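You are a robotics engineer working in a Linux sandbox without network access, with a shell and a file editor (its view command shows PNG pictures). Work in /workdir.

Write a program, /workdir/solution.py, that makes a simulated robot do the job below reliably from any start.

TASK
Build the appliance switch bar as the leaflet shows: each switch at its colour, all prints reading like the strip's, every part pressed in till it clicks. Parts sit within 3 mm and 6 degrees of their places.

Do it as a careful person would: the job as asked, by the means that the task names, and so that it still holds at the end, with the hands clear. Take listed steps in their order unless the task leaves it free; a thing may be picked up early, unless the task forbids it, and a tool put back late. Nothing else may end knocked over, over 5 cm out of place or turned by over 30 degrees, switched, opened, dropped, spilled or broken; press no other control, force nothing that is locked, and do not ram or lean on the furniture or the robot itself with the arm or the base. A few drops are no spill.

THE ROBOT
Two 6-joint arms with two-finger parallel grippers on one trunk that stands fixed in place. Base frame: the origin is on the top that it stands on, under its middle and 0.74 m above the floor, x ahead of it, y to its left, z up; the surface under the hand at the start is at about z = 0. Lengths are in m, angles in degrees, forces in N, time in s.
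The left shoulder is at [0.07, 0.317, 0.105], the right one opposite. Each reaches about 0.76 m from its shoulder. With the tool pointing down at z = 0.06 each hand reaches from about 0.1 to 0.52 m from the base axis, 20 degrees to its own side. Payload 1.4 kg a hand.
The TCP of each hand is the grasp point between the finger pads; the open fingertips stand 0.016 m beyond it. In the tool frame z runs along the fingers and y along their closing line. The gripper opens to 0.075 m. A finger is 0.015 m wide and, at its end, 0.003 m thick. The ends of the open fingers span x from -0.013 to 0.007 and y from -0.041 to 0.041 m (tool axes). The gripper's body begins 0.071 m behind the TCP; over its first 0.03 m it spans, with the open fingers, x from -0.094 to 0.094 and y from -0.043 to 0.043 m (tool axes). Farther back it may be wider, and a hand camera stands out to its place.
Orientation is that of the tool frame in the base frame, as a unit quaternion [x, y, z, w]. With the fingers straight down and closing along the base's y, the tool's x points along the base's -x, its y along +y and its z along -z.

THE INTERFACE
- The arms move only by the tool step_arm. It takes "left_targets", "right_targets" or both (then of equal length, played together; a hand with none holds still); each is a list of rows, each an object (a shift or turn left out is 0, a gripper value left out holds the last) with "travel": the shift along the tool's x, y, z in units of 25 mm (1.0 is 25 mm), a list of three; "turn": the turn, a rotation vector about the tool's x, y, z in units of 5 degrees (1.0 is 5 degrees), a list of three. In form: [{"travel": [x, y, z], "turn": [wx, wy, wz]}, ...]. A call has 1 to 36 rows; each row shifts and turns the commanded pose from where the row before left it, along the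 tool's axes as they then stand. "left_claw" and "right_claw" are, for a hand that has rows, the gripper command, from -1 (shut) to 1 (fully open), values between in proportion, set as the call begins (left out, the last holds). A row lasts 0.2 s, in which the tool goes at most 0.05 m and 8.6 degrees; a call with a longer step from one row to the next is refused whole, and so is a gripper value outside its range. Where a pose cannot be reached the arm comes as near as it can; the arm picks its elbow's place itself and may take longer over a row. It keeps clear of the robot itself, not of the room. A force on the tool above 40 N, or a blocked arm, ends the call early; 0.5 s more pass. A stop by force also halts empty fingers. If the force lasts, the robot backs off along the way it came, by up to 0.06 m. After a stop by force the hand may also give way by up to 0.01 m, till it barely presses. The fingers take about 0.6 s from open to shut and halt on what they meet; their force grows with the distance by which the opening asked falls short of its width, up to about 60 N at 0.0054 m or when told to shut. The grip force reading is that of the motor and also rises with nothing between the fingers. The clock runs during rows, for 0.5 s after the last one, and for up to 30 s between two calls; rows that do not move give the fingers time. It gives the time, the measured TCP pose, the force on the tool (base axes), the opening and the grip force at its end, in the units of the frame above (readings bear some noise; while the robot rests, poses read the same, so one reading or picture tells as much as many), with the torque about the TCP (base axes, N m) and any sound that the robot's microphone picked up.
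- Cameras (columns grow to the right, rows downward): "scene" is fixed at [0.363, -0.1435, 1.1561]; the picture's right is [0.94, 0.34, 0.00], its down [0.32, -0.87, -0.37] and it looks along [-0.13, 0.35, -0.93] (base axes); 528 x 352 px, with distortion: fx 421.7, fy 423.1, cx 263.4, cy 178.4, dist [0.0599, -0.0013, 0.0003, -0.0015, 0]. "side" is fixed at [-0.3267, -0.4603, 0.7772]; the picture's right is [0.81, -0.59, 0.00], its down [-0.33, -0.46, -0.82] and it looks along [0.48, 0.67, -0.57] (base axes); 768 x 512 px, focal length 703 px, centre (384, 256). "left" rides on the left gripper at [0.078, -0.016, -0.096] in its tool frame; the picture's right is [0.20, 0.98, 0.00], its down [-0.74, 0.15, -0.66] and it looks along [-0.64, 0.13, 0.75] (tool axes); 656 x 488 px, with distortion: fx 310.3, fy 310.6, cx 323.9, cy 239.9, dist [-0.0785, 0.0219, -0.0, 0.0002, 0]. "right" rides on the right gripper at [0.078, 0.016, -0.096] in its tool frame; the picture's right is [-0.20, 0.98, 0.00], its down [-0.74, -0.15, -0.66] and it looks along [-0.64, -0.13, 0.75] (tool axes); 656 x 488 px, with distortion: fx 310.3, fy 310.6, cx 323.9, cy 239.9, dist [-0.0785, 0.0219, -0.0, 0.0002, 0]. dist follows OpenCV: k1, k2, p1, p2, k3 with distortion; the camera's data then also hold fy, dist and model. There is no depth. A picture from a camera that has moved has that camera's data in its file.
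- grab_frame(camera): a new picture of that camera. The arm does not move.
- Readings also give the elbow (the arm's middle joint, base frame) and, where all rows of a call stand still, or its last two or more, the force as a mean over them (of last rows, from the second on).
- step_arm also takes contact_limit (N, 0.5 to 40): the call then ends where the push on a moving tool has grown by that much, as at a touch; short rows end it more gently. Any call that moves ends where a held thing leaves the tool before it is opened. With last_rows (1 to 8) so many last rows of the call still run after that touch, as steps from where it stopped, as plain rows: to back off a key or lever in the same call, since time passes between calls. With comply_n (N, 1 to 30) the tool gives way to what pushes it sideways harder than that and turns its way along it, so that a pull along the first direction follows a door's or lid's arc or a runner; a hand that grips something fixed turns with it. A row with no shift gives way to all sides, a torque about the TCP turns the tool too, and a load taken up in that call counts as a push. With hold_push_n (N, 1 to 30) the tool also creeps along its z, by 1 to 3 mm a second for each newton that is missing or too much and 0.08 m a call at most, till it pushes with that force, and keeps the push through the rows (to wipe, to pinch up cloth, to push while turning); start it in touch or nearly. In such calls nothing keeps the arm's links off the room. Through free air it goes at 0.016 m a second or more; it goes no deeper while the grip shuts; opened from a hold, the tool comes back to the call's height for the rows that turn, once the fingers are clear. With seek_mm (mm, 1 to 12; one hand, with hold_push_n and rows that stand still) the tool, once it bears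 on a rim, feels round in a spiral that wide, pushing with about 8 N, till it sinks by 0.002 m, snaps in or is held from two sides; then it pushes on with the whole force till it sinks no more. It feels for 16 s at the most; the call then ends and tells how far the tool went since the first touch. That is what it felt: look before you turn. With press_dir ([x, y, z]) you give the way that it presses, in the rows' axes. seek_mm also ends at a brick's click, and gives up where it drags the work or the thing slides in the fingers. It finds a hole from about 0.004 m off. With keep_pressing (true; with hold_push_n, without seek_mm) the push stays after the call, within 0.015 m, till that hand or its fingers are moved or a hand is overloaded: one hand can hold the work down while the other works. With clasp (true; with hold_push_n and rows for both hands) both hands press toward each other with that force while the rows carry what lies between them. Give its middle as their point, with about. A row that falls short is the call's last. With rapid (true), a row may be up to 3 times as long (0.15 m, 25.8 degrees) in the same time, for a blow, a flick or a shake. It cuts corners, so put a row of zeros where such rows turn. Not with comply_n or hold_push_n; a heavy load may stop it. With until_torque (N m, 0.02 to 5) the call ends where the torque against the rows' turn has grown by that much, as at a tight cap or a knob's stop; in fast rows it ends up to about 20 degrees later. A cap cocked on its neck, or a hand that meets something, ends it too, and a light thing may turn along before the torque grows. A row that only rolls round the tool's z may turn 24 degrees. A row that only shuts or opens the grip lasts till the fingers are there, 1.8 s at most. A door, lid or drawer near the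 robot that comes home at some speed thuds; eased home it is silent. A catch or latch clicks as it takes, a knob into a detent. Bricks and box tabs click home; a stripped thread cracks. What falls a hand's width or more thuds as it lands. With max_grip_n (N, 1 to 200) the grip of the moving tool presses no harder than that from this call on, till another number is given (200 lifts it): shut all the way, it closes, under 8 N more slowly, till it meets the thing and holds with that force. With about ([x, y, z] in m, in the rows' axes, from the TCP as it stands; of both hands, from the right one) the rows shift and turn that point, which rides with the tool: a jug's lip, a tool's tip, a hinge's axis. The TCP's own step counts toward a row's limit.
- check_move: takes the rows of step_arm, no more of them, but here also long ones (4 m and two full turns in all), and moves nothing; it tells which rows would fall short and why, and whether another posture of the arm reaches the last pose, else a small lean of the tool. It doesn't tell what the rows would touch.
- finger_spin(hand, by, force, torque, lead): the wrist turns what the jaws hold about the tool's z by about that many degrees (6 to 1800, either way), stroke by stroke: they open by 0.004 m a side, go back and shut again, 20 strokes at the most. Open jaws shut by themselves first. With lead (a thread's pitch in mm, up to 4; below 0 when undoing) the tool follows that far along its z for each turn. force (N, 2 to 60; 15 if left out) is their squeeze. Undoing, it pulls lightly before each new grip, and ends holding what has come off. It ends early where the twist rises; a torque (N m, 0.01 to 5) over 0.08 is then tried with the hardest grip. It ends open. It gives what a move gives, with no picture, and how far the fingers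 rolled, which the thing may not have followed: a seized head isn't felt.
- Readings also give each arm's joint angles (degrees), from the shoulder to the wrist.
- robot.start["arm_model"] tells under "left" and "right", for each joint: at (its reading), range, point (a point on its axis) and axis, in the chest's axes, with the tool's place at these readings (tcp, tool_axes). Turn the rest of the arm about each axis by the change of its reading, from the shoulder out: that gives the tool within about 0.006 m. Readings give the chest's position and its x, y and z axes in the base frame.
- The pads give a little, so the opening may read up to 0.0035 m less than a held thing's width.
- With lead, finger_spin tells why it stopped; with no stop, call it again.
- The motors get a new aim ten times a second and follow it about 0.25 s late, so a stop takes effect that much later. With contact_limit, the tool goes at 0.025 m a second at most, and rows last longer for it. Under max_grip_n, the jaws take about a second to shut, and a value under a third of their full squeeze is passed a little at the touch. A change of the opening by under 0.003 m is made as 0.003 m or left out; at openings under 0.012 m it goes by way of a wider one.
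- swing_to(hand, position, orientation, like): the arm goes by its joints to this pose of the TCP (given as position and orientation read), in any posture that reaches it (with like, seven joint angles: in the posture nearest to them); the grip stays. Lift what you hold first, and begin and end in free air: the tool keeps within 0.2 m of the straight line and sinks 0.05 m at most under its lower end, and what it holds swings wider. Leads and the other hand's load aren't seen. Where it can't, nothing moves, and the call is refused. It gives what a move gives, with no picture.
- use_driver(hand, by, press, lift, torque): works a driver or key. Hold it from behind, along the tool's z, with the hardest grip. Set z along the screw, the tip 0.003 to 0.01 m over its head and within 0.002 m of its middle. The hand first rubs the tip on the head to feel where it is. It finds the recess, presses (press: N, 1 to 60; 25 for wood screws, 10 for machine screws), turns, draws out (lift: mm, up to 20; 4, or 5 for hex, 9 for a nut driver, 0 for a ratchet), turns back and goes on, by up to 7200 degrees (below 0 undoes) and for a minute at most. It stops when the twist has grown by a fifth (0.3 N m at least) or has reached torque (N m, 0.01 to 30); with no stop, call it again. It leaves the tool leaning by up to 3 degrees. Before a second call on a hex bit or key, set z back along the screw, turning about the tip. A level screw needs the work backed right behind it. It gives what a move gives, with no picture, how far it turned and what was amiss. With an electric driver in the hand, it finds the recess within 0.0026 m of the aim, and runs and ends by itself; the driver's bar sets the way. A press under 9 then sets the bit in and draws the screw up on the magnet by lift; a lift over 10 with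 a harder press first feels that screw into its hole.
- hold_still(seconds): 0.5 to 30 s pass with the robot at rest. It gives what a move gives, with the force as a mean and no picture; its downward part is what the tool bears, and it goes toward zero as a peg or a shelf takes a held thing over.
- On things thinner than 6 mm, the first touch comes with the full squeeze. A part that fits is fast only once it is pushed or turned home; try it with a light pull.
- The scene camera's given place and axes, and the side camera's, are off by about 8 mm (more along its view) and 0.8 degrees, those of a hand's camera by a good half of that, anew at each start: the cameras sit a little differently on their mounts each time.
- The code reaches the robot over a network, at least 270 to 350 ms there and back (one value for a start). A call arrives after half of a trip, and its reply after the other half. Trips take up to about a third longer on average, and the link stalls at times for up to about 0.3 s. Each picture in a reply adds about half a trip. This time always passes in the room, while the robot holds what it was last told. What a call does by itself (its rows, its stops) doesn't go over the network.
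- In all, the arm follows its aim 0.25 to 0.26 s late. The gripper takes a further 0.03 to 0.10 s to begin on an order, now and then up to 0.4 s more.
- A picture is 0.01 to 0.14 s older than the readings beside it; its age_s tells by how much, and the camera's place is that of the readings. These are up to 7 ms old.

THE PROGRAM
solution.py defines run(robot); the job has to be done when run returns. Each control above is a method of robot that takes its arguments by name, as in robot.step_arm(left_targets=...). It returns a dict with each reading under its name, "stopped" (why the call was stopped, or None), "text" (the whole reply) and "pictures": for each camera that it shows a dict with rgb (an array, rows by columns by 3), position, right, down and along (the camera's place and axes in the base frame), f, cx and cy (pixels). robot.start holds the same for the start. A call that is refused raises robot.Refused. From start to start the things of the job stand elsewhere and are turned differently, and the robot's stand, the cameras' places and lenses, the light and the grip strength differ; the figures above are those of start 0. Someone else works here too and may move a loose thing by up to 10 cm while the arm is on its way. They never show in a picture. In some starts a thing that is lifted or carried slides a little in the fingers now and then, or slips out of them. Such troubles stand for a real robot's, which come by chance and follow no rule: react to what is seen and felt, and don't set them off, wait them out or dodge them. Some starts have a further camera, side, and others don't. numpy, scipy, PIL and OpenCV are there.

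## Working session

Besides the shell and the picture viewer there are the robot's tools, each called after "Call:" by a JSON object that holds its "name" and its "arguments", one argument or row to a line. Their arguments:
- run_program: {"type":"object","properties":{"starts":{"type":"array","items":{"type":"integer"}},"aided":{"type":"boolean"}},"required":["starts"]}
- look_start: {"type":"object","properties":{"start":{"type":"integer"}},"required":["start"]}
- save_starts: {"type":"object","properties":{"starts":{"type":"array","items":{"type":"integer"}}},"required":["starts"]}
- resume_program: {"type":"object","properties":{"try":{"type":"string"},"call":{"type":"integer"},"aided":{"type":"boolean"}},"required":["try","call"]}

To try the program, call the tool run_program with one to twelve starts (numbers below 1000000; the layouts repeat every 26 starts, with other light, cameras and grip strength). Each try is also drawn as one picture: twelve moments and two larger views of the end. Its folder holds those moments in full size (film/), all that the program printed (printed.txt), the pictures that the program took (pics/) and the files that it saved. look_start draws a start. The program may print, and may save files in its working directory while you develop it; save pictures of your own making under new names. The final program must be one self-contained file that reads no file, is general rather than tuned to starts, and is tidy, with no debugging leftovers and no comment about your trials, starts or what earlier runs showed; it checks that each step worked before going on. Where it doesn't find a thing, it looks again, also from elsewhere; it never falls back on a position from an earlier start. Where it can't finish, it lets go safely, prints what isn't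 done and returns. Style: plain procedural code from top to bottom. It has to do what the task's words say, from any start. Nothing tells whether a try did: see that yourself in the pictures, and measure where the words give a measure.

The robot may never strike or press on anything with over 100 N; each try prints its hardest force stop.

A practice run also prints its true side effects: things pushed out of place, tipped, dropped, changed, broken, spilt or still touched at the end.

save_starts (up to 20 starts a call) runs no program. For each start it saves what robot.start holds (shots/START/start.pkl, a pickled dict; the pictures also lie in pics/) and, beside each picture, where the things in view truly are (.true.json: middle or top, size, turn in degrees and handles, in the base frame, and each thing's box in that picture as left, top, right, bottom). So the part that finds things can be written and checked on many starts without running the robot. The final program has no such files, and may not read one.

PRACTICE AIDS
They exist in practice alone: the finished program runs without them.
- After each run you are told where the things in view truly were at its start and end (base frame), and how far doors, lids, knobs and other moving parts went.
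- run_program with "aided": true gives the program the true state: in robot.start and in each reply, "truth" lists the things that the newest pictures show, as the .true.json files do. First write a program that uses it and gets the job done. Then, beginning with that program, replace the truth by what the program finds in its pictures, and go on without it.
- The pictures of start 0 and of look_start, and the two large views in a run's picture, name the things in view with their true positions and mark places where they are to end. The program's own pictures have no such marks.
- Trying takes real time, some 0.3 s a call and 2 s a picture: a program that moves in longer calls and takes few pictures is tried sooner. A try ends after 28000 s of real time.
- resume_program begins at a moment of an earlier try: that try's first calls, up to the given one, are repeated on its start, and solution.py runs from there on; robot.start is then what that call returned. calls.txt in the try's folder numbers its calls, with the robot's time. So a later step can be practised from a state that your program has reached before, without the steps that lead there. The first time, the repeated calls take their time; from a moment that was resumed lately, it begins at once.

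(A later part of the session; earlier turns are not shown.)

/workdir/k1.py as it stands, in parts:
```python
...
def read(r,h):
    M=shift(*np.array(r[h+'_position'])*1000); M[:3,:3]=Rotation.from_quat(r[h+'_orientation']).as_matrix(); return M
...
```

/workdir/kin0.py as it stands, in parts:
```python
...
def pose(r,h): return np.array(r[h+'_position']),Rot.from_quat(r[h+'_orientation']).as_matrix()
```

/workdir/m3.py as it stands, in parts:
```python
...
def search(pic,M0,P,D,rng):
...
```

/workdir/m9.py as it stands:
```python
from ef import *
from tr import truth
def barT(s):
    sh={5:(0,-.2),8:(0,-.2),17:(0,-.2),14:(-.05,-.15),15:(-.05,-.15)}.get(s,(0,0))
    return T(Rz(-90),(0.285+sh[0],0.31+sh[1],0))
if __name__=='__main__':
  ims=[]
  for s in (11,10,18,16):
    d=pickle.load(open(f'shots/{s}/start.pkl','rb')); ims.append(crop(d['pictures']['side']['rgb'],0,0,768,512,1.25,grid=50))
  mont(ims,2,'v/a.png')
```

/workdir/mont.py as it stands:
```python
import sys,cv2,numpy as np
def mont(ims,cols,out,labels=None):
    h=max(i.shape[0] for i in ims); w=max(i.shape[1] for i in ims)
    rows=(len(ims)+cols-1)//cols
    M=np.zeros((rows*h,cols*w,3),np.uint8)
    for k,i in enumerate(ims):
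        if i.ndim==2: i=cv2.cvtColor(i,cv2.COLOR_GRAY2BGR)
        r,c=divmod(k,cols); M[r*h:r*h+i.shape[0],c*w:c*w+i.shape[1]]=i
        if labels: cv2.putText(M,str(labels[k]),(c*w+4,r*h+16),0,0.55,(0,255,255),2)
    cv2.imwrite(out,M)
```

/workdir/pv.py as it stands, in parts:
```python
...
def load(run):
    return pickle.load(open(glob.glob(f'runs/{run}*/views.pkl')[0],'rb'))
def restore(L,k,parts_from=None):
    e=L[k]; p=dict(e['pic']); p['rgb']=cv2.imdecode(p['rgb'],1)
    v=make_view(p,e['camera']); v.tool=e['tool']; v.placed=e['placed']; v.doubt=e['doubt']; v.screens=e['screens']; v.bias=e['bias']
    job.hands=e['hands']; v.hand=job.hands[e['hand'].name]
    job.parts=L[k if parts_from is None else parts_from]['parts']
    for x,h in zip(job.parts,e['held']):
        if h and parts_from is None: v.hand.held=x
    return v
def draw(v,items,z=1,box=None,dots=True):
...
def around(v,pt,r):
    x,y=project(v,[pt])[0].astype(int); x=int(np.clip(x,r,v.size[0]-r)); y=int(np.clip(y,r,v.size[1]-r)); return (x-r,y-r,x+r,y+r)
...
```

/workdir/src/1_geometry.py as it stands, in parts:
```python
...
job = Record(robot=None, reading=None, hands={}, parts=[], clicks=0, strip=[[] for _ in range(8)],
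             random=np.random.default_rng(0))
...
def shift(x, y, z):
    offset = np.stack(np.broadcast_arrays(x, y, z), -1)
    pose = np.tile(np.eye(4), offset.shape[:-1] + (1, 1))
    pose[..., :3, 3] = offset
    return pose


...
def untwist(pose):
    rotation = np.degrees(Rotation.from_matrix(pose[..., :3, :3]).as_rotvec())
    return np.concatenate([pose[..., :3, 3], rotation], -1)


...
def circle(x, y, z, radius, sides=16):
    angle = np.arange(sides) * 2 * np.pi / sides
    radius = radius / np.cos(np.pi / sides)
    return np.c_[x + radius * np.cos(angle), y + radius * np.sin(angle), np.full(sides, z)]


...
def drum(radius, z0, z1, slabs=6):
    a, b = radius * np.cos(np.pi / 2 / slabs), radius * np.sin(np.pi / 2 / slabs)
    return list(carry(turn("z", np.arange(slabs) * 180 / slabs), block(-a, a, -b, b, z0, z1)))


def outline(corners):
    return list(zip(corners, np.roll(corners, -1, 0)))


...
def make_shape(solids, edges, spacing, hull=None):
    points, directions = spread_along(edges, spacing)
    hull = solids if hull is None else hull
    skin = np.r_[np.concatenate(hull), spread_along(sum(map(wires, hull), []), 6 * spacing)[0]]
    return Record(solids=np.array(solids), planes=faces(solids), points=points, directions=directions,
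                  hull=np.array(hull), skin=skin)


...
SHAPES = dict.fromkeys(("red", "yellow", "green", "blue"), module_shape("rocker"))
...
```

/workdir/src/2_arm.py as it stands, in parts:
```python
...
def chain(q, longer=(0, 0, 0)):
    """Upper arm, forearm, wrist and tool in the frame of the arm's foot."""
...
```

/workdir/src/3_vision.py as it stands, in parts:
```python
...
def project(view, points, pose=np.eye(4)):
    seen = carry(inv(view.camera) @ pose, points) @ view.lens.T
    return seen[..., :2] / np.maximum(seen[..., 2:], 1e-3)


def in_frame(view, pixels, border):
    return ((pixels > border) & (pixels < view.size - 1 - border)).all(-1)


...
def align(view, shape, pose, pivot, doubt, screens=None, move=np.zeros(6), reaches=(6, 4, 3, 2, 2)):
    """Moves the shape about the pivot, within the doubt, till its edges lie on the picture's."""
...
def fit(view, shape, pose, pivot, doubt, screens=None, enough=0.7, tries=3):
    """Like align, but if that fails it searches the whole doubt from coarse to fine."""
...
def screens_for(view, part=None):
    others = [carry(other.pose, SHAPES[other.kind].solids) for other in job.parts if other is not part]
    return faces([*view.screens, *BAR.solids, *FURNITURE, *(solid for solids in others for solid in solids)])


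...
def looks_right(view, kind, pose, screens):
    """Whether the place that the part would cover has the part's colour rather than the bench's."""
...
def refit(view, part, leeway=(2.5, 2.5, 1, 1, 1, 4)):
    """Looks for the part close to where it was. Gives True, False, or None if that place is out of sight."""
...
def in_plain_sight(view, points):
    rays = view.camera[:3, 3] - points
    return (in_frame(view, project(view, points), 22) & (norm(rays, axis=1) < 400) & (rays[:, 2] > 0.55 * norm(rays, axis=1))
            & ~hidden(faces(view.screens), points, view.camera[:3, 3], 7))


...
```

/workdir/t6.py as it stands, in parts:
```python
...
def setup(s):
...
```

View /workdir/start0/pics/000_side.png

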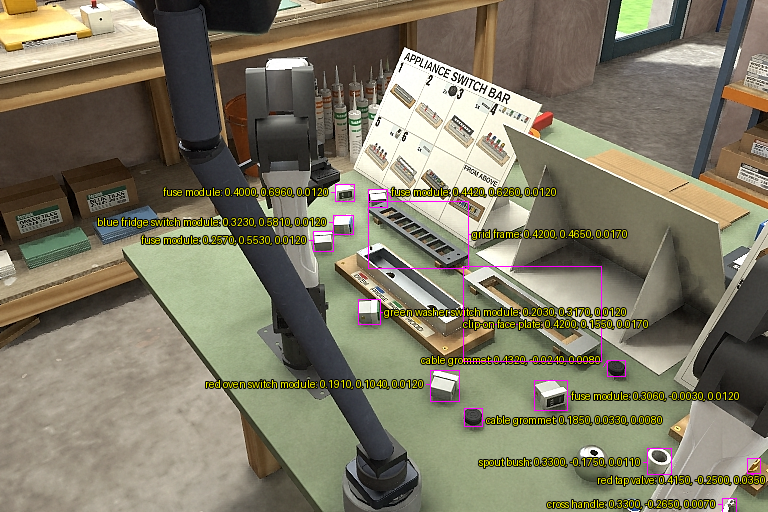

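```bash
cd /workdir; ls runs v | head -80; cat x3.py; cat runs/013_start18/dev.txt | grep -vE " look | hold " | cut -c1-170 | tail -70
```

```text
runs:
003_start0
004_start0
005_start0
006_start1
006_start2
006_start20
006_start24
007_start1
007_start2
007_start3
008_start1
008_start3
009_start1
010_start1
010_start3
011_start1
011_start5
012_start10
012_start6
013_start12
013_start18
013_start6
014_start12

v:
a.png
b.png
c.png
def run(robot):
    job.robot, job.reading = robot._r, robot.start
    for name in ("left", "right"): set_up_hand(name)
    take_reading(robot.start)
    for hand in job.hands.values(): park(hand, 0)
    out = []; rng = np.random.default_rng(1)
    for n in range(700):
        hand = job.hands['left' if n % 5 else 'right']
        while True:
            q = rng.uniform((-138, -50, 60, 0, -50, -114), (138, 60, 171, 86, 50, 114))
            if n % 3: q[0] = -hand.side * rng.uniform(45, 138)
            T = hand.foot @ chain(q)[3]
            if 8 < T[2, 3] < 150 and T[2, 2] < -0.55: break
        q0 = hand.aim + hand.lean * FRICTION
        mid = np.r_[q[0], q0[1:5], q[5]] if n % 2 else (q0 + q) / 2
        Q = np.r_[np.linspace(q0, mid, 11), np.linspace(mid, q, 27)[1:]]
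        P = hand.foot @ chain(Q)[3]; rows = untwist(inv(P[:-1]) @ P[1:])
        try:
            r = robot._r.check_move(**{hand.name + '_targets': [{"travel": (row[:3] / 25).tolist(), "turn": (row[3:] / 5).tolist()} for row in rows]})
            out.append((hand.name, Q, r['text']))
        except robot.Refused as e: out.append((hand.name, Q, 'REFUSED ' + str(e)))
    _pk.dump(out, open('scan.pkl', 'wb'))
[263 429s v71] PICK red for red at [260.2  -0.5  21. ] left cost 0 from [-0. -0.  1.] x [1. 0. 0.]
[265 432s v72]   refit True 0.84 red [-0.1 -0.7 -0.5 -0.7  1.   0.5]
[266 434s v72]   arrive [-1.5  0.9 -0.9] dq [ 0.3  0.1  0.1 -0.   0.   0.2] q [-48.  26.  92.  63.  -1.   1.] gap [21.4] [0.7, 0.3, 0.8]
[269 438s v72]   grip [ 0.1  0.7 -0.6] w 37.1 of 38 54.2
[271 440s v73] PLACE red [-91.    0.   56.4] [0. 0. 1.] True True
[273 446s v74]   line [0.3, 0.1, 17.5, -0.3, -0.0, -0.3] True
[278 452s v75]   line [0.7, -0.5, 0.0, 0.2, -0.6, 0.3] True
[280 454s v76]   line [-0.6, 1.1, -0.9, 1.0, -1.8, 0.0] True
[285 458s v77]   line [-0.9, 0.4, 0.8, 0.4, 0.5, -0.0] True
[287 460s v78]   line [-0.0, 0.9, -0.1, 0.3, 0.2, 0.0] True
[288 462s v78]    enter 14.2 reached 18.3 [-1.4 -0.2] [-0.7, 1.3, 6.7]
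[289 464s v78]    enter -1 reached -0.5 [-1.4  0.1] [0.1, 0.6, 4.3]
[290 465s v78]    push 6 f 4.1 moved [-0.4 -0.3 -0.4]
[291 466s v78]    push 11 f 8.2 moved [-0.3 -0.3 -0.7]
[292 466s v78]   REPLY step_arm None | ['heard: snap'] ['heard']
[292 467s v78]    push 16 f 10.9 moved [-0.5 -0.7 -1.9]
[296 473s v79]   SEATED red True 0.77 [-0.1  0.2  0.4  0.3  0.5 -0.3]
[296 473s v79] PICK module for blue at [-381.7   -0.3   11.7] left cost 1 from [ 1.  -0.  -0.1] x [-0.1  0.  -1. ]
[298 477s v80]   refit True 0.79 module [-1.7 -1.4 -0.1  0.3  0.6  0.2]
[299 481s v80]   arrive [ 0.3 -0.7 -5.1] dq [ 0.1  0.3  0.7 -0.7  0.   0. ] q [ 60.  45.  63.  63.  -5. -20.] gap [4.7] [0.1, 1.4, 0.6]
[302 485s v80]   grip [-1.3  0.7  1.1] w 36.8 of 38 54.0
[304 486s v81] PLACE module [-220.   -80.    12.3] [1.  0.  0.1] False False
[307 493s v82]   down [-0.2 -0.2 -1.9] [-0.3, -0.2, 1.5]
[309 497s v82] PICK module for blue at [-220.2  -80.3   10.4] left cost 0 from [ 0.7 -0.   0.7] x [ 0.7  0.  -0.7]
[311 501s v83]   refit True 0.84 green [ 0.7 -0.4 -2.6 -0.4 -0.7 -0.4]
[311 501s v83] PICK green for green at [-218.6  -78.1   10.8] left cost 0 from [ 0.7 -0.   0.7] x [ 0.7  0.  -0.7]
[313 504s v84]   refit True 0.97 green [-0.3 -0.1 -0.3  0.2 -0.  -0. ]
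[314 507s v84]   arrive [0.1 0.1 0.8] dq [-0.2  0.1 -0.5  0.7 -0.3 -0. ] q [ 86.  27. 114.  64.  36. -57.] gap [9.5] [-1.9, 0.3, 3.9]
[315 508s v84]   grip [-0.   0.4  1.3] w 36.8 of 38 53.5
[317 510s v85] PLACE green [-220.   -80.    22.2] [0. 0. 1.] False False
[320 518s v86]   down [ 0.3  0.9 -0.3] [1.1, 0.0, 0.5]
[322 522s v86] PICK green for green at [-219.7  -79.1   21.9] left cost 0 from [-0. -0.  1.] x [1. 0. 0.]
[324 525s v87]   refit True 0.75 green [ 0.2  0.5 -0.4 -0.   0.1  0.5]
[325 528s v87]   arrive [-2.3 -0.4 -1.6] dq [ 0.3  0.5 -0.3 -0.2  0.   0.1] q [ 58.  13. 110.  59.  -2. -14.] gap [21.9] [0.0, -0.3, -0.2]
[328 532s v87]   grip [-0.4  0.2 -0.1] w 36.9 of 38 54.1
[330 533s v88] PLACE green [13.   0.  56.4] [0. 0. 1.] True True
[332 537s v89]   line [-1.0, 0.3, 18.2, -0.2, -0.2, 0.0] True
[337 543s v90]   line [1.2, -0.8, 1.3, -0.1, 0.3, 0.1] True
[339 544s v91]   line [0.2, 0.7, 1.2, 0.3, 0.6, 0.1] True
[341 546s v92]   line [0.1, -0.3, -0.3, -0.3, 0.6, -0.1] True
[342 548s v92]    enter 14.2 reached 12.0 [-0.1  0.7] [-0.2, -0.6, 1.0]
[343 550s v92]    enter -1 reached 1.2 [-1.3  0.9] [0.4, 0.4, 7.8]
[344 551s v92]    push 6 f 1.0 moved [-0.5  0.1 -0.2]
[345 552s v92]    push 11 f 5.5 moved [-0.8  0.2 -0.6]
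[346 552s v92]   REPLY step_arm None | ['heard: snap'] ['heard']
[346 553s v92]    push 16 f 8.6 moved [-0.4 -0.1 -1.8]
[350 558s v93]   SEATED green True 0.70 [-0.2  0.2 -0.3  0.4  0.1 -0.7]
[368 592s v102] Traceback (most recent call last):
  File "solution.py", line 1389, in run
    try: _run(_Spy(robot))
         ~~~~^^^^^^^^^^^^^
  File "solution.py", line 1352, in run
    fill([(kind, shift(x, 0, top)) for kind, x in zip(("red", "blue", "green", "yellow"), SLOTS[::2])])
    ~~~~^^^^^^^^^^^^^^^^^^^^^^^^^^^^^^^^^^^^^^^^^^^^^^^^^^^^^^^^^^^^^^^^^^^^^^^^^^^^^^^^^^^^^^^^^^^^^^^
  File "solution.py", line 1317, in fill
    raise Trouble("a part was not found")
<run_path>.Trouble: a part was not found

[368 592s v102]    part grid [ 0.   0.  47.9] z [0. 0. 1.] y [0. 1. 0.] score 0.87 col 0 False FITTED
[368 592s v102]    part plate [153.9 137.9   9.5] z [-0. -0.  1.] y [0. 1. 0.] score 0.89 col 0 False 
[368 592s v102]    part fuse [-295.2   56.4   12.3] z [0.4 0.9 0.1] y [ 0.9 -0.4 -0. ] score 0.75 col 147 False 
[368 592s v102]    part green [13.   0.  56.4] z [0. 0. 1.] y [0. 1. 0.] score 0.75 col 1945 True FITTED
[368 592s v102]    part yellow [65.   0.  56.4] z [0. 0. 1.] y [0. 1. 0.] score 0.80 col 1888 True FITTED
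[368 592s v102]    part fuse [-360.9  123.6    9.9] z [-0.  -1.   0.1] y [-1.  0.  0.] score 0.67 col 728 True 
[368 592s v102]    part fuse [395.   77.4   8.8] z [ 0.8 -0.5  0.1] y [-0.5 -0.8 -0. ] score 0.75 col 71 False 
[368 592s v102]    part red [-91.    0.   56.4] z [0. 0. 1.] y [0. 1. 0.] score 0.84 col 1849 True FITTED
[368 592s v102]    part grommet [-60.    0.   21.8] z [0. 0. 1.] y [-1.  0.  0.] score 0.88 col 0 False FITTED
[368 592s v102]    part grommet [60.   0.  21.8] z [0. 0. 1.] y [-1.  0.  0.] score 0.89 col 0 False FITTED
[368 592s v102]    part fuse [-158.8 -149.1   10.8] z [ 0.7 -0.7  0.1] y [-0.7 -0.7 -0. ] score 0.86 col 526 False 
[368 592s v102] real time 365 cpu 39
```

```bash
cd /workdir; python - <<'E'
import pickle,re,collections
S=pickle.load(open('runs/014_start12/scan.pkl','rb'))
c=collections.Counter(re.sub(r'[-\d.]+','N',t)[:90] for _,_,t in S)
for k,v in c.most_common(8): print(v,repr(k))
n=0
for _,_,t in S:
    if 'fall short' in t:
        n+=1
        if n in (1,5,20,50): print(repr(t[:900]))
E
grep -h "out of reach" runs/013_start6/dev.txt | head -3 | cut -c1-500
python - <<'E'
import json
for t in json.load(open('/workdir/shots/0/pics/000_side.true.json'))[:40] if isinstance(json.load(open('/workdir/shots/0/pics/000_side.true.json')),list) else json.load(open('/workdir/shots/0/pics/000_side.true.json'))['things']:
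    print({k:v for k,v in t.items() if k!='box'})
E
```

```text
358 'every row is in reach'
79 'left hand would fall short: row N, N, N, N, N, N, N, N, N, N, N, N, N, N, N, N, N, N, N, N'
22 'right hand would fall short: row N, N, N, N, N, N, N, N, N, N, N, N, N, N, N, N, N, N, N, '
22 'left hand would fall short: row N, N, N, N, N, N, N, N, N, N (row N: the arm would meet th'
14 'left hand would fall short: row N, N, N, N, N, N, N, N, N, N, N, N (row N: the arm would m'
14 "left hand would fall short: row N, N, N, N, N, N (row N: the arm would meet the robot's bo"
13 'left hand would fall short: row N, N, N, N, N, N, N, N, N, N, N, N, N (row N: the arm woul'
12 'left hand would fall short: row N, N, N, N, N, N, N, N (row N: the arm would meet the robo'
"left hand would fall short: row 9, 10, 11, 12, 13, 14, 15, 16 (row 9: the arm would meet the robot's body; short by 0.01 m and 1.0 degrees; another posture of the arm reaches the last pose)"
"left hand would fall short: row 9, 10, 11, 12, 13, 14, 15, 16, 17, 18, 19, 20, 21, 22, 23, 24, 25, 26, 27, 28, 29, 30, 31, 32, 33, 34, 35, 36 (row 9: the arm would meet the robot's body; short by 0.041 m and 6.0 degrees; another posture of the arm reaches the last pose)"
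"left hand would fall short: row 32, 33, 34, 35, 36 (row 32: the arm would meet the robot's body; short by 0.007 m and 2.0 degrees; no clear posture reaches the last pose from here; it does with the tool turned by [-17.0, 19.0, 16.0] degrees about the base axes)"
"left hand would fall short: row 25, 26, 27, 28, 29, 30, 31, 32, 33, 34, 35, 36 (row 25: the arm would meet the robot's body; short by 0.004 m and 1.0 degrees; another posture of the arm reaches the last pose)"
[184 275s v47]   REPLY step_arm None | ["left hand out of reach, approached as far as the arm can: row 14 (row 14: the arm can't take that pose from this posture; short by 0.02 m and 6.0 degrees)"] ['left hand out of reach, approached as far as the arm can']
[189 289s v48]   REPLY step_arm None | ['left hand out of reach, approached as far as the arm can: row 19 (row 19: joint 4 at its end (1 is at the shoulder); short by 0.005 m and 1.0 degrees)'] ['left hand out of reach, approached as far as the arm can']
{'name': 'cable grommet', 'centre': [0.185, 0.033, 0.008], 'size': [0.026, 0.026, 0.015], 'yaw': 79.0, 'tilt': 0, 'foot_top_z': [0.0, 0.015]}
{'name': 'cable grommet', 'centre': [0.432, -0.024, 0.008], 'size': [0.026, 0.026, 0.015], 'yaw': 90.0, 'tilt': 0, 'foot_top_z': [0.0, 0.015]}
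{'name': 'grid frame', 'centre': [0.42, 0.465, 0.017], 'size': [0.258, 0.054, 0.009], 'yaw': -90.0, 'tilt': 0, 'foot_top_z': [0.012, 0.021]}
{'name': 'red oven switch module', 'centre': [0.191, 0.104, 0.012], 'size': [0.025, 0.038, 0.036], 'yaw': -147.0, 'tilt': 85, 'foot_top_z': [-0.002, 0.026]}
{'name': 'blue fridge switch module', 'centre': [0.323, 0.581, 0.012], 'size': [0.025, 0.038, 0.036], 'yaw': 138.0, 'tilt': 85, 'foot_top_z': [-0.002, 0.026]}
{'name': 'green washer switch module', 'centre': [0.203, 0.317, 0.012], 'size': [0.025, 0.038, 0.036], 'yaw': 142.0, 'tilt': 85, 'foot_top_z': [-0.002, 0.026]}
{'name': 'yellow hood switch module', 'centre': [0.181, 0.491, 0.012], 'size': [0.025, 0.038, 0.036], 'yaw': 23.0, 'tilt': 85, 'foot_top_z': [-0.002, 0.026]}
{'name': 'fuse module', 'centre': [0.257, 0.553, 0.012], 'size': [0.025, 0.038, 0.034], 'yaw': -120.0, 'tilt': 85, 'foot_top_z': [-0.002, 0.026]}
{'name': 'fuse module', 'centre': [0.4, 0.696, 0.012], 'size': [0.025, 0.038, 0.034], 'yaw': 71.0, 'tilt': 85, 'foot_top_z': [-0.002, 0.026]}
{'name': 'fuse module', 'centre': [0.306, -0.003, 0.012], 'size': [0.025, 0.038, 0.034], 'yaw': 74.0, 'tilt': 85, 'foot_top_z': [-0.002, 0.026]}
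{'name': 'fuse module', 'centre': [0.442, 0.626, 0.012], 'size': [0.025, 0.038, 0.034], 'yaw': -115.0, 'tilt': 85, 'foot_top_z': [-0.002, 0.026]}
{'name': 'clip-on face plate', 'centre': [0.42, 0.155, 0.017], 'size': [0.268, 0.058, 0.009], 'yaw': -90.0, 'tilt': 0, 'foot_top_z': [0.012, 0.021]}
{'name': 'red tap valve', 'centre': [0.415, -0.25, 0.035], 'size': [0.025, 0.025, 0.07], 'yaw': -90.0, 'tilt': 0, 'foot_top_z': [0.0, 0.071]}
{'name': 'cross handle', 'centre': [0.33, -0.265, 0.007], 'size': [0.056, 0.056, 0.014], 'yaw': -100.0, 'tilt': 0, 'foot_top_z': [0.0, 0.015]}
{'name': 'blue tap valve', 'centre': [0.415, -0.18, 0.035], 'size': [0.025, 0.025, 0.07], 'yaw': -90.0, 'tilt': 0, 'foot_top_z': [0.0, 0.071]}
{'name': 'spout bush', 'centre': [0.33, -0.175, 0.011], 'size': [0.029, 0.029, 0.022], 'yaw': -90.0, 'tilt': 0, 'foot_top_z': [0.0, 0.022]}
```

```bash
cd /workdir; cat t9.py | head -30; cat > t11.py <<'E'
exec(open("pv.py").read().split("if __name__")[0])
import re,collections
S=pickle.load(open('runs/014_start12/scan.pkl','rb'))
c=collections.defaultdict(list)
for h,Q,t in S:
    m=re.search(r'\(row (\d+): ([^;]*);',t)
    if m: c[m.group(2)].append((h,Q[int(m.group(1))],Q[int(m.group(1))-1]))
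for k,v in c.items():
    print(k,len(v))
    for h,q,q0 in v[:14]:
        T=chain(q)[3]; w=(T@[-44,0,-166.2,1])[:3]
        print('   ',h,q.round(),'r %.0f'%np.hypot(*w[:2]),'tcp r %.0f z %.0f'%(np.hypot(*T[:2,3]),T[2,3]+105))
E
python t11.py; sed -n '/^\[17[0-9] /,/^\[19[0-9] /p' runs/013_start6/dev.txt | cut -c1-220 | head -24
```

```text
exec(open("t6.py").read().split("if __name__=='__main__':\n  for s")[0])
import re,collections
O=pickle.load(open('runs/014_start12/scan.pkl','rb')); setup(12)
print(collections.Counter(re.sub(r'[\d.]+','N',(re.findall(r'\(row \d+: ([^;]*)',o[2]) or [o[2]])[0]) for o in O))
good=[];bad=[]
for name,Q,t in O:
    m=re.search(r'\(row (\d+): ([^;]*)',t); n=int(m[1]) if m else 37
    good+=[(name,q) for q in Q[1:n]]
    if m and 'body' in m[2]: bad.append((name,Q[n]))
def feats(S):
    names=np.array([s[0] for s in S]); q=np.array([s[1] for s in S])
    foot=np.array([job.hands[n].foot for n in names]); L=[foot@l for l in chain(q)]
    return q,L,foot
qg,Lg,fg=feats(good); qb,Lb,fb=feats(bad); print(len(qg),len(qb))
# greedy cover: a point on a link against a vertical axis (mast, own foot) or own upper arm
cands=[]
for li,pts in ((3,lattice(np.arange(-100,101,10),np.arange(-60,61,15),np.arange(-190,21,10))),(2,lattice(np.arange(-80,41,20),[0],np.arange(-20,100,20))),(1,lattice([-60,-30,0],[0],np.arange(0,260,40))),(0,lattice([0],[0],[200,264]))):
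    for kind in ('mast','foot','upper'):
        def d(L,f):
            P=carry(L[li],pts)
            if kind=='mast': return norm(P[...,:2],axis=2)
            if kind=='foot':
                P=carry(inv(f),P); P[...,2]-=np.clip(P[...,2],-105,0); return norm(P,axis=2)
            P=carry(inv(L[0]),P); P[...,2]-=np.clip(P[...,2],0,264); return norm(P,axis=2)
        if kind=='upper' and li<2: continue
        dg=np.concatenate([d([l[k:k+2000] for l in Lg],fg[k:k+2000]).astype(np.float32) for k in range(0,len(qg),2000)]).min(0); db=d(Lb,fb)
        for j in range(len(pts)): cands.append((li,kind,pts[j],dg[j],db[:,j]<dg[j]))
left=np.ones(len(qb),bool)
for _ in range(12):
    c=max(cands,key=lambda c:(c[4]&left).sum()); n=(c[4]&left).sum()
the arm would meet the robot's body 338
    left [-111.  -16.  100.   80.   -0.  -49.] r 207 tcp r 226 z 201
    left [-82. -21. 131.  38.  22. -67.] r 217 tcp r 292 z 134
    left [-52.   4. 135.  68.  -9.  -8.] r 211 tcp r 98 z 31
    left [-113.  -16.  100.   80.   -0.   82.] r 207 tcp r 250 z 208
    left [-117.  -16.  100.   80.   -0.  -46.] r 207 tcp r 224 z 201
    left [-109.  -16.  100.   80.   -0.  -41.] r 207 tcp r 221 z 200
    left [-99.   5. 100.  76. -25.  12.] r 292 tcp r 257 z 142
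    left [-98.   2. 105.  62. -15.  21.] r 295 tcp r 290 z 119
    left [-85. -33. 138.  55. -27.   4.] r 155 tcp r 183 z 101
    left [-95. -20. 119.  62.  13. -32.] r 206 tcp r 229 z 143
    right [119. -16. 100.  80.   0. -87.] r 207 tcp r 253 z 209
    left [-64. -23. 154.  12.  33. -42.] r 185 tcp r 258 z 52
    left [-37.  -6. 134.  72.  -2.   7.] r 197 tcp r 101 z 55
    left [133. -10. 141.  64.  29. -33.] r 181 tcp r 151 z 58
the arm would meet the other arm 4
    right [80. 33. 70. 32. 17. 89.] r 468 tcp r 589 z 159
    left [-85.  41.  80.  37. -16.  71.] r 463 tcp r 515 z 24
    left [-82.  37.  77.  31.  -3.  25.] r 470 tcp r 534 z 54
    left [-68.  43.  75.  17.  22.  19.] r 497 tcp r 585 z 46
[170 255s v44]   REPLY step_arm None | ['heard: snap'] ['heard']
[170 256s v44]    push 16 f 12.5 moved [ 0.   0.2 -2.3]
[174 261s v45] look left at [ -1.3  -1.2 105.9] q [ 15. -10. 118.  70.   1. -76.] doubt [0.9 0.9 0.9 0.4 0.4 0.3] bias [-0.  0.  0.  0.  0.  0.]
[174 261s v45]   SEATED grid True 0.94 [ 0.   0.2  0.9  0.1  0.1 -0.2]
[174 261s v45] PICK red for red at [ 103.5 -116.2   11.2] left cost 8 from [ 0.7 -0.   0.7] x [-0.7  0.   0.7]
[176 266s v46] look left at [ 108.  -137.7   75.2] q [-78. -37. 142.  74. -34. -92.] placed bias [ 0.9 -0.4 -0.5  0.  -0.2 -0.1]
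[176 266s v46]   refit True 0.71 red [ 0.1 -0.4 -2.2  0.2 -0.9 -0.2]
[177 269s v46]   arrive [-2.4  0.5  1.6] dq [ 2.7  1.  -1.2  1.   1.5 -0.3] q [-73. -36. 152.  60. -35. -86.] gap [6.8] [-1.4, -0.3, 0.3]
[181 274s v46]   grip [-0.4 -0.4 -1.9] w 37.2 of 38 52.7
[183 275s v47] look left at [ 104.6 -125.3   48.2] q [-72. -38. 148.  65. -34. -85.] placed bias [-0.   0.3 -0.2 -0.  -0.1 -0.2]
[183 275s v47]   hold 0.77 0.79 n 164 w 37.2 [ 0.8  0.6 -1.2 -0.2  0.2 -0.1]
[183 275s v47] PLACE red [ 180.  -120.    22.2] [0. 0. 1.] False True
[184 275s v47]   REPLY step_arm None | ["left hand out of reach, approached as far as the arm can: row 14 (row 14: the arm can't take that pose from this posture; short by 0.02 m and 6.0 degrees)"] ['left hand out of rea
[186 284s v48] look left at [ 253.8 -213.5  289.1] q [-98. -32. 100.  60. -11.  14.] doubt [1.2 1.1 1.2 0.4 0.4 0.4] bias [-0.  0.  0. -0. -0. -0.]
[186 284s v48]   hold 0.68 0.70 n 164 w 37.2 [0.1 0.1 0.1 0.  0.4 0. ]
[187 287s v48]   down [119.5 -83.8 241.8] [-0.8, 0.0, 0.2]
[188 287s v48]   REPLY step_arm None | ['heard: thud'] ['heard']
[189 289s v48]   REPLY step_arm None | ['left hand out of reach, approached as far as the arm can: row 19 (row 19: joint 4 at its end (1 is at the shoulder); short by 0.005 m and 1.0 degrees)'] ['left hand out of reach, 
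[189 293s v48] TROUBLE no grasp leads to the seat
[189 293s v48] TROUBLE no grasp leads to the seat
[189 293s v48] TROUBLE no grasp leads to the seat
[189 293s v48] TROUBLE no grasp leads to the seat
[189 293s v48] TROUBLE no grasp leads to the seat
[189 293s v48] TROUBLE no grasp leads to the seat
```

```bash
cd /workdir; ls runs/013_start18; cat tr.py | head -20; python - <<'E'
exec(open("t6.py").read().split("if __name__=='__main__':\n  for s")[0])
d=pickle.load(open('shots/18/start.pkl','rb')); print([k for k in d])
setup(18)
for p in job.parts: print(p.kind,p.pose[:3,3].round())
E
grep -E "part |TROUBLE|heard: (thud|pop)" runs/013_start18/dev.txt | cut -c1-150 | head -24
```

```text
calls.txt
dev.txt
film
film.png
pics
printed.txt
solution.py
views.pkl
import json,glob,pickle,numpy as np
def truth(s):
    T={}
    for f in glob.glob(f'shots/{s}/pics/*.true.json'):
        for t in json.load(open(f))['things']:
            T[(t['name'],tuple(t['centre']))]=t
    return list(T.values())
if __name__=='__main__':
  for s in range(26):
    d=pickle.load(open(f'shots/{s}/start.pkl','rb'))
    print('---',s,d['left_position'],d['right_position'],d['chest position'],list(d['pictures']))
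    o=[]
    for t in sorted(truth(s),key=lambda t:t['name']):
        if any(k in t['name'] for k in ('module','grommet','grid','face')):
            o.append(f"{t['name'][:6]}({t['centre'][0]:.3f},{t['centre'][1]:.3f},{t['centre'][2]*1000:.0f} y{t['yaw']:.0f} t{t['tilt']})")
    print(' '.join(o))
['stopped', 'text', 'time', 'left_position', 'left_orientation', 'left_contact_force', 'left_ft_torque', 'left_gripper_width', 'left_grasp_force', 'left_joint angles', 'left_elbow', 'right_position', 'right_orientation', 'right_contact_force', 'right_ft_torque', 'right_gripper_width', 'right_grasp_force', 'right_joint angles', 'right_elbow', 'chest position', 'chest axes', 'pictures', 'arm_model']
grid [-155.  135.   12.]
plate [155. 135.  12.]
grommet [345. -16.   7.]
grommet [221.  42.   7.]
red [229. -22.  12.]
blue [-294.   56.   12.]
green [-380.   -0.   12.]
yellow [-205.  -14.   12.]
fuse [-159. -149.   12.]
fuse [-359.  125.   12.]
fuse [391.  76.  12.]
fuse [-279.  -37.   12.]
[41 82s v17]    part grid [-153.2  134.2   13.9] z [-0.  0.  1.] y [-0.  1. -0.] score 0.77 col 0 False 
[41 82s v17]    part plate [155.2 136.5  10.7] z [ 0. -0.  1.] y [-0.  1.  0.] score 0.97 col 0 False 
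[41 82s v17]    part fuse [-297.8   55.2   12.9] z [0.4 0.9 0.1] y [ 0.9 -0.4 -0. ] score 0.62 col 147 False 
[41 82s v17]    part module [-381.7   -0.3   11.7] z [-1.   0.2  0.1] y [ 0.2  1.  -0. ] score 0.92 col 0 False 
[41 82s v17]    part yellow [-205.5  -12.8   11.4] z [ 0.5 -0.9  0.1] y [-0.9 -0.5 -0. ] score 0.74 col 257 False 
[41 82s v17]    part fuse [-159.2 -149.3   10.4] z [ 0.7 -0.7  0.1] y [-0.7 -0.7  0. ] score 0.76 col 430 False 
[41 82s v17]    part fuse [-278.8  -39.    12. ] z [ 0.7 -0.7  0.1] y [-0.7 -0.7  0. ] score 0.77 col 190 False 
[41 82s v17]    part fuse [-358.6  124.8   12.4] z [-0.  -1.   0.1] y [-1.  0.  0.] score 0.70 col 388 False 
[41 82s v17]    part grommet [345.8 -16.7   6.5] z [0. 0. 1.] y [-0.  1. -0.] score 0.91 col 0 False 
[41 82s v17]    part fuse [392.   75.7  11.6] z [ 0.8 -0.5  0.1] y [-0.5 -0.8  0. ] score 0.83 col 71 False 
[41 82s v17]    part red [228.5 -20.3  10.6] z [0.2 1.  0.1] y [ 1.  -0.2  0. ] score 0.94 col 93 False 
[41 82s v17]    part grommet [221.6  42.    6.6] z [-0. -0.  1.] y [-0.  1.  0.] score 0.80 col 0 False 
[65 121s v24] TROUBLE the arm was stopped: stopped in row 3 (left hand): the held thing left the tool; the commanded pose is now the measured one
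[173 278s v50]   REPLY step_arm None | ['heard: pop'] ['heard']
    raise Trouble("a part was not found")
<run_path>.Trouble: a part was not found
[368 592s v102]    part grid [ 0.   0.  47.9] z [0. 0. 1.] y [0. 1. 0.] score 0.87 col 0 False FITTED
[368 592s v102]    part plate [153.9 137.9   9.5] z [-0. -0.  1.] y [0. 1. 0.] score 0.89 col 0 False 
[368 592s v102]    part fuse [-295.2   56.4   12.3] z [0.4 0.9 0.1] y [ 0.9 -0.4 -0. ] score 0.75 col 147 False 
[368 592s v102]    part green [13.   0.  56.4] z [0. 0. 1.] y [0. 1. 0.] score 0.75 col 1945 True FITTED
[368 592s v102]    part yellow [65.   0.  56.4] z [0. 0. 1.] y [0. 1. 0.] score 0.80 col 1888 True FITTED
[368 592s v102]    part fuse [-360.9  123.6    9.9] z [-0.  -1.   0.1] y [-1.  0.  0.] score 0.67 col 728 True 
[368 592s v102]    part fuse [395.   77.4   8.8] z [ 0.8 -0.5  0.1] y [-0.5 -0.8 -0. ] score 0.75 col 71 False 
[368 592s v102]    part red [-91.    0.   56.4] z [0. 0. 1.] y [0. 1. 0.] score 0.84 col 1849 True FITTED
```

```bash
cd /workdir; cat > t12.py <<'E'
exec(open("pv.py").read().split("if __name__")[0])
L=load(sys.argv[1]); P=np.array([float(sys.argv[2]),float(sys.argv[3]),12])
prev=None
for k,e in enumerate(L):
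    has=[p for p in e['parts'] if norm(p.pose[:2,3]-P[:2])<25]
    v=restore(L,k); vis=in_plain_sight(v,P[None])[0]
    if vis or bool(has)!=prev: print(k,'vis' if vis else '   ',[(p.kind,p.pose[:3,3].round(),round(p.score,2)) for p in has], 'dist %.0f'%norm(v.camera[:3,3]-P))
    prev=bool(has)
E
python t12.py 013_start18 -279 -37
```

```text
0     [] dist 384
7 vis [('module', array([-282.,  -40.,   12.]), np.float64(0.86))] dist 296
8     [] dist 403
11 vis [] dist 293
12     [('fuse', array([-279.,  -39.,   12.]), np.float64(0.77))] dist 372
60 vis [('fuse', array([-279.,  -39.,   12.]), np.float64(0.77))] dist 192
61 vis [('fuse', array([-278.,  -38.,   12.]), np.float64(0.78))] dist 181
62 vis [('fuse', array([-279.,  -37.,   11.]), np.float64(0.77))] dist 156
74 vis [('fuse', array([-279.,  -37.,   11.]), np.float64(0.77))] dist 329
79 vis [('fuse', array([-279.,  -37.,   11.]), np.float64(0.77))] dist 331
82 vis [('fuse', array([-279.,  -37.,   11.]), np.float64(0.77))] dist 169
83 vis [('fuse', array([-280.,  -37.,   11.]), np.float64(0.78))] dist 181
84 vis [('fuse', array([-278.,  -37.,   12.]), np.float64(0.8))] dist 180
85 vis [('fuse', array([-278.,  -37.,   11.]), np.float64(0.81))] dist 155
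87 vis [('fuse', array([-278.,  -37.,   11.]), np.float64(0.81))] dist 214
101 vis [('fuse', array([-279.,  -38.,   12.]), np.float64(0.72))] dist 330
102     [] dist 305
```

```bash
cd /workdir; cat > t13.py <<'E'
exec(open("pv.py").read().split("if __name__")[0])
L=load(sys.argv[1]); P=np.array([float(sys.argv[2]),float(sys.argv[3]),12]); ims=[]; ks=[int(a) for a in sys.argv[4:]]
for k in ks:
    v=restore(L,k); p=min(job.parts,key=lambda p:norm(p.pose[:3,3]-P)); old=p.pose
    sc=screens_for(v,p); r=fit(v,SHAPES[p.kind],p.pose,shift(*p.pose[:3,3]),np.hypot((2.5,2.5,1,1,1,4),v.doubt),sc,0.68,2)
    print(k,p.kind,'score %.2f'%r.score,r.count,looks_right(v,p.kind,r.pose,sc),untwist(inv(old)@r.pose),v.placed,v.doubt)
    b=around(v,P,50); ims+=[draw(v,[],4,b),draw(v,[(SHAPES[p.kind],r.pose)],4,b)]
mont(ims,2 if len(ks)<3 else 4,'v/a.png')
E
python t13.py 013_start18 -279 -37 7 101
```

```text
7 module score 0.77 162 False [-0.85 -3.38  0.55 -0.95 -0.31  0.13] True [0.9  0.9  0.9  0.34 0.34 0.34]
101 fuse score 0.77 200 False [-0.72 -0.45 -0.74  0.2  -0.61 -0.42] True [0.9  0.9  0.9  0.34 0.34 0.34]
```

View /workdir/v/a.png

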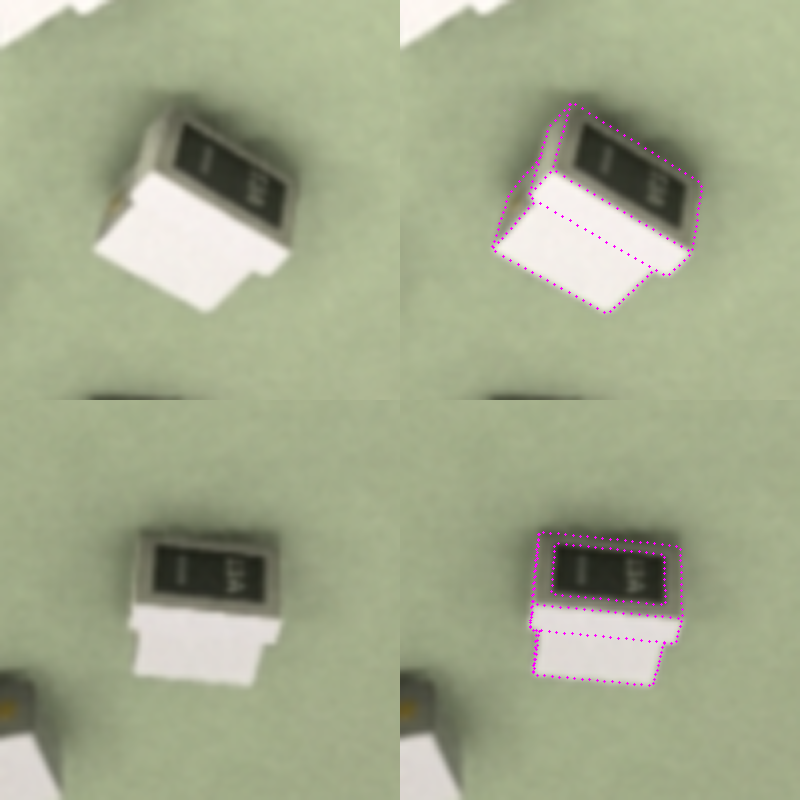

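```bash
cd /workdir; export OMP_NUM_THREADS=1; cat > t14.py <<'E'
exec(open("pv.py").read().split("if __name__")[0])
ims=[]
for run in ('013_start18','013_start6','013_start12','012_start10'):
    L=load(run)
    for k,e in enumerate(L):
        for p,h in zip(e['parts'],e['held']):
            if p.kind=='grommet' and not p.fitted and not h and len(ims)<12:
                v=restore(L,k); ray=v.camera[:3,3]-p.pose[:3,3]
                if norm(ray)<200 and ray[2]/norm(ray)<0.72 and in_frame(v,project(v,[p.pose[:3,3]]),40)[0]:
                    q=[x for x in job.parts if x is p][0]; refit(v,q)
                    im=draw(v,[(SHAPES['grommet'],q.pose)],4,around(v,q.pose[:3,3],40)); ims.append((255*(im/255.)**.5).astype(np.uint8)); print(run,k,q.pose[:3,3],q.score)
mont(ims,4,'v/a.png')
E
python t14.py
```

```text
013_start18 21 [290.65  50.65   5.75] 0.7868852459016393
013_start18 27 [340.27 -21.39   4.94] 0.7833333333333333
013_start18 28 [339.92 -20.12   4.88] 0.7796610169491526
013_start18 29 [339.98 -20.29   5.03] 0.7796610169491526
013_start18 30 [339.82 -20.29   5.29] 0.7666666666666667
013_start18 31 [340.79 -21.13   5.15] 0.7457627118644068
013_start18 32 [340.47 -21.31   5.14] 0.8135593220338984
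013_start18 33 [340.34 -21.06   5.17] 0.7333333333333333
013_start18 34 [339.42 -19.54   4.72] 0.8135593220338984
013_start18 35 [340.01 -20.63   4.68] 0.8305084745762712
013_start18 36 [340.14 -20.42   5.17] 0.7333333333333333
013_start18 37 [339.42 -20.71   4.18] 0.7966101694915254
```

View /workdir/v/a.png

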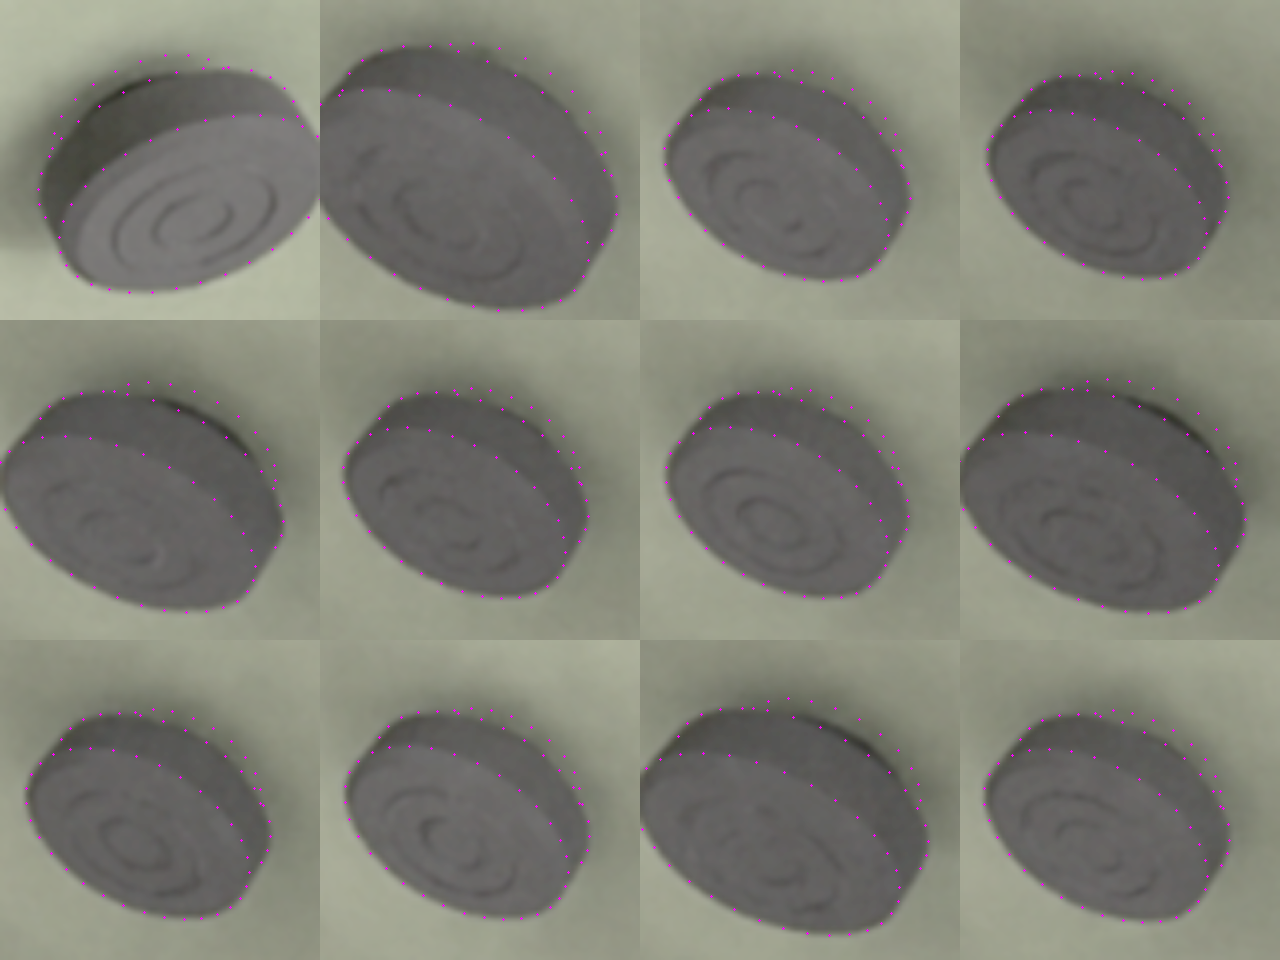

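```bash
cd /workdir; export OMP_NUM_THREADS=1; cat > t14.py <<'E'
exec(open("pv.py").read().split("if __name__")[0])
V=[]
for run in ('013_start18','013_start6','013_start12','012_start10','012_start6','011_start1'):
    L=load(run); n=0
    for k,e in enumerate(L):
        for p,h in zip(e['parts'],e['held']):
            if p.kind=='grommet' and not p.fitted and not h and n<6 and e['placed']:
                v=restore(L,k); ray=v.camera[:3,3]-p.pose[:3,3]
                if norm(ray)<230 and in_frame(v,project(v,[p.pose[:3,3]]),40)[0] and refit(v,p):
                    V.append((v,p.pose[:3,3].copy(),screens_for(v,p))); n+=1
print(len(V))
for R in (12.4,12.6,12.8,13):
  for C in (7,8,9,10):
    sh=make_shape(drum(R,-C,0),outline(circle(0,0,0,R,32))+outline(circle(0,0,-C,R,32)),2.5)
    rs=[align(v,sh,shift(*p[:2],14),shift(*p[:2],14),(3,3,4,.3,.3,.3),sc) for v,p,sc in V]
    print(R,C,'score %.3f'%np.mean([r.score for r in rs]),'top %.2f sd %.2f'%(np.median([r.pose[2,3] for r in rs]),np.std([r.pose[2,3] for r in rs])),'info %.1f'%np.mean([r.knowledge[0,0] for r in rs]))
E
python t14.py
```

```text
17Traceback (most recent call last):
  File "/workdir/t14.py", line 16, in <module>
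    print(R,C,'score %.3f'%np.mean([r.score for r in rs]),'top %.2f sd %.2f'%(np.median([r.pose[2,3] for r in rs]),np.std([r.pose[2,3] for r in rs])),'info %.1f'%np.mean([r.knowledge[0,0] for r in rs]))
                                                                                                                                                                           ^^^^^^^^^^^
AttributeError: 'types.SimpleNamespace' object has no attribute 'knowledge'
```

```bash
cd /workdir; export OMP_NUM_THREADS=1; sed -i "s/,'info %.1f'%np.mean(\[r.knowledge\[0,0\] for r in rs\]))/)/" t14.py; sed -i 's/for v,p,sc in V\]/for v,p,sc in V]; rs=[r for r in rs if r.count]/' t14.py; python t14.py
```

```text
17
12.4 7 score 0.872 top 18.30 sd 1.02
12.4 8 score 0.878 top 17.04 sd 0.84
12.4 9 score 0.703 top 15.11 sd 1.22
12.4 10 score 0.630 top 13.45 sd 1.45
12.6 7 score 0.911 top 16.65 sd 0.48
12.6 8 score 0.911 top 15.55 sd 0.67
12.6 9 score 0.752 top 13.84 sd 1.02
12.6 10 score 0.686 top 15.24 sd 1.14
12.8 7 score 0.909 top 14.90 sd 0.38
12.8 8 score 0.912 top 14.00 sd 0.44
12.8 9 score 0.751 top 14.12 sd 0.44
12.8 10 score 0.715 top 14.32 sd 0.47
13 7 score 0.909 top 13.01 sd 0.38
13 8 score 0.914 top 12.25 sd 0.32
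13 9 score 0.746 top 12.40 sd 0.48
13 10 score 0.707 top 12.50 sd 0.54
```

```bash
cd /workdir; grep -B9 -A5 "heard: pop" runs/01*/dev.txt | cut -d- -f2- | cut -c1-170; grep -A7 -B7 "left the tool" runs/013_start18/dev.txt | cut -c1-190
```

```text
[165 269s v49]   line [-4.3, 0.5, 33.6, 0.3, -0.2, -0.1] True
[168 273s v50] look left at [-59.9  -3.7  50.1] q [ 16.  -5. 126.  51.   2.  15.] placed bias [-0.1 -0.4 -0.1  0.1 -0.2  0.1]
[168 273s v50]   hold 0.77 0.83 n 30 w 24.4 [-0.  -0.1 -0.  -0.  -0.1 -0. ]
[168 273s v50]   line [-0.0, -0.0, -0.1, -0.2, -0.2, 0.0] True
[169 275s v50]    enter -1.0 reached -0.1 [0.3 1.4] [-0.1, 0.8, 3.2]
[170 276s v50]    push 6 f 3.9 moved [-0.5  0.  -0.3]
[171 277s v50]    push 11 f 9.6 moved [ 0.1  0.2 -0.6]
[172 277s v50]   REPLY step_arm None | ['heard: snap'] ['heard']
[172 278s v50]    push 16 f 14.3 moved [-0.2 -0.3 -1.7]
runs/013_start18/dev.txt:[173 278s v50]   REPLY step_arm None | ['heard: pop'] ['heard']
[174 280s v50]   REPLY step_arm None | ['heard: snap'] ['heard']
[176 283s v51] look left at [-57.9  -5.4  84.7] q [ 15.  -7. 120.  59.   2.  15.] placed bias [ 0.  -0.1 -0.1  0.  -0.   0.1]
[176 283s v51]   SEATED grommet True 0.87 [ 0.4 -0.4 -0.6 -0.2  0.6 -0. ]
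[176 283s v51] PICK grid for grid at [-153.2  134.2   13.9] left cost 0.0 from [-0. -0.  1.] x [1. 0. 0.]
[178 288s v52] look left at [-154.6  132.9   71. ] q [ 29.  35.  72.  75.  -1. -62.] placed bias [-0.2  0.   0.1 -0.   0.1 -0.1]
[59 111s v23] look left at [287.   48.3  70.9] q [-45.  27.  82.  61.  -0.  -1.] doubt [1.2 1.  1.3 0.4 0.4 0.3] bias [ 0.  0. -0. -0.  0. -0.]
[59 111s v23]   refit True 0.91 grommet [-0.5  1.6 -0.2  0.1 -0.2  0. ]
[60 114s v23]   arrive [-1.1  1.6  1.6] dq [ 0.3 -0.  -0.3  0.3  0.   0.1] q [-45.  30.  89.  52.  -0.  -1.] gap [7.5] [-0.1, -0.5, 0.7]
[62 117s v23]   grip [ 0.4 -0.6 -1.5] w 24.7 of 26 32.1
[64 119s v24] look left at [286.6  50.1  39.5] q [-45.  29.  86.  56.  -0.  -1.] doubt [1.3 1.  1.3 0.4 0.4 0.3] bias [ 0.  0. -0.  0.  0.  0.]
[64 119s v24]   hold 0.83 0.83 n 46 w 24.7 [ 0.   0.  -0.3  0.  -0.5  0. ]
[64 119s v24] PLACE grommet [280.  40.   7.] [0. 0. 1.] False False
[65 119s v24]   REPLY step_arm stopped in row 3 (left hand): the held thing left the tool; the commanded pose is now the measured one | ['stopped in row 3 (left hand): the held thing left th
[65 121s v24] TROUBLE the arm was stopped: stopped in row 3 (left hand): the held thing left the tool; the commanded pose is now the measured one
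[69 126s v25] look left at [268.2  34.9 114.6] q [-44.  23.  78.  71.   2.   4.] doubt [1.  1.  1.2 0.4 0.4 0.3] bias [ 0. -0.  0. -0.  0.  0.]
[69 126s v25] PICK grommet for grommet at [277.8  39.8   6.3] left cost 0.0 from [-0.2 -0.   1. ] x [-1.   0.  -0.2]
[71 129s v26] look left at [272.   35.1  70.1] q [-45.  23.  88.  60.  -0.  -1.] doubt [1.2 1.  1.2 0.4 0.4 0.3] bias [ 0.  0.  0. -0.  0. -0.]
[71 129s v26]   refit True 0.89 grommet [ 0.4 -1.5 -1.1 -0.  -0.2  0. ]
[72 132s v26]   arrive [-0.7 -0.7  0.9] dq [ 0.  -0.2  0.1  0.1  0.1  0.1] q [-45.  26.  95.  51.  -0.  -1.] gap [7.] [0.7, -0.5, 0.5]
[75 136s v26]   grip [ 0.3  0.9 -0.8] w 24.4 of 26 32.2
[77 138s v27] look left at [275.4  35.8  39.8] q [-45.  25.  92.  54.  -1.  -1.] doubt [1.3 1.  1.3 0.4 0.4 0.3] bias [ 0. -0.  0. -0. -0. -0.]
```

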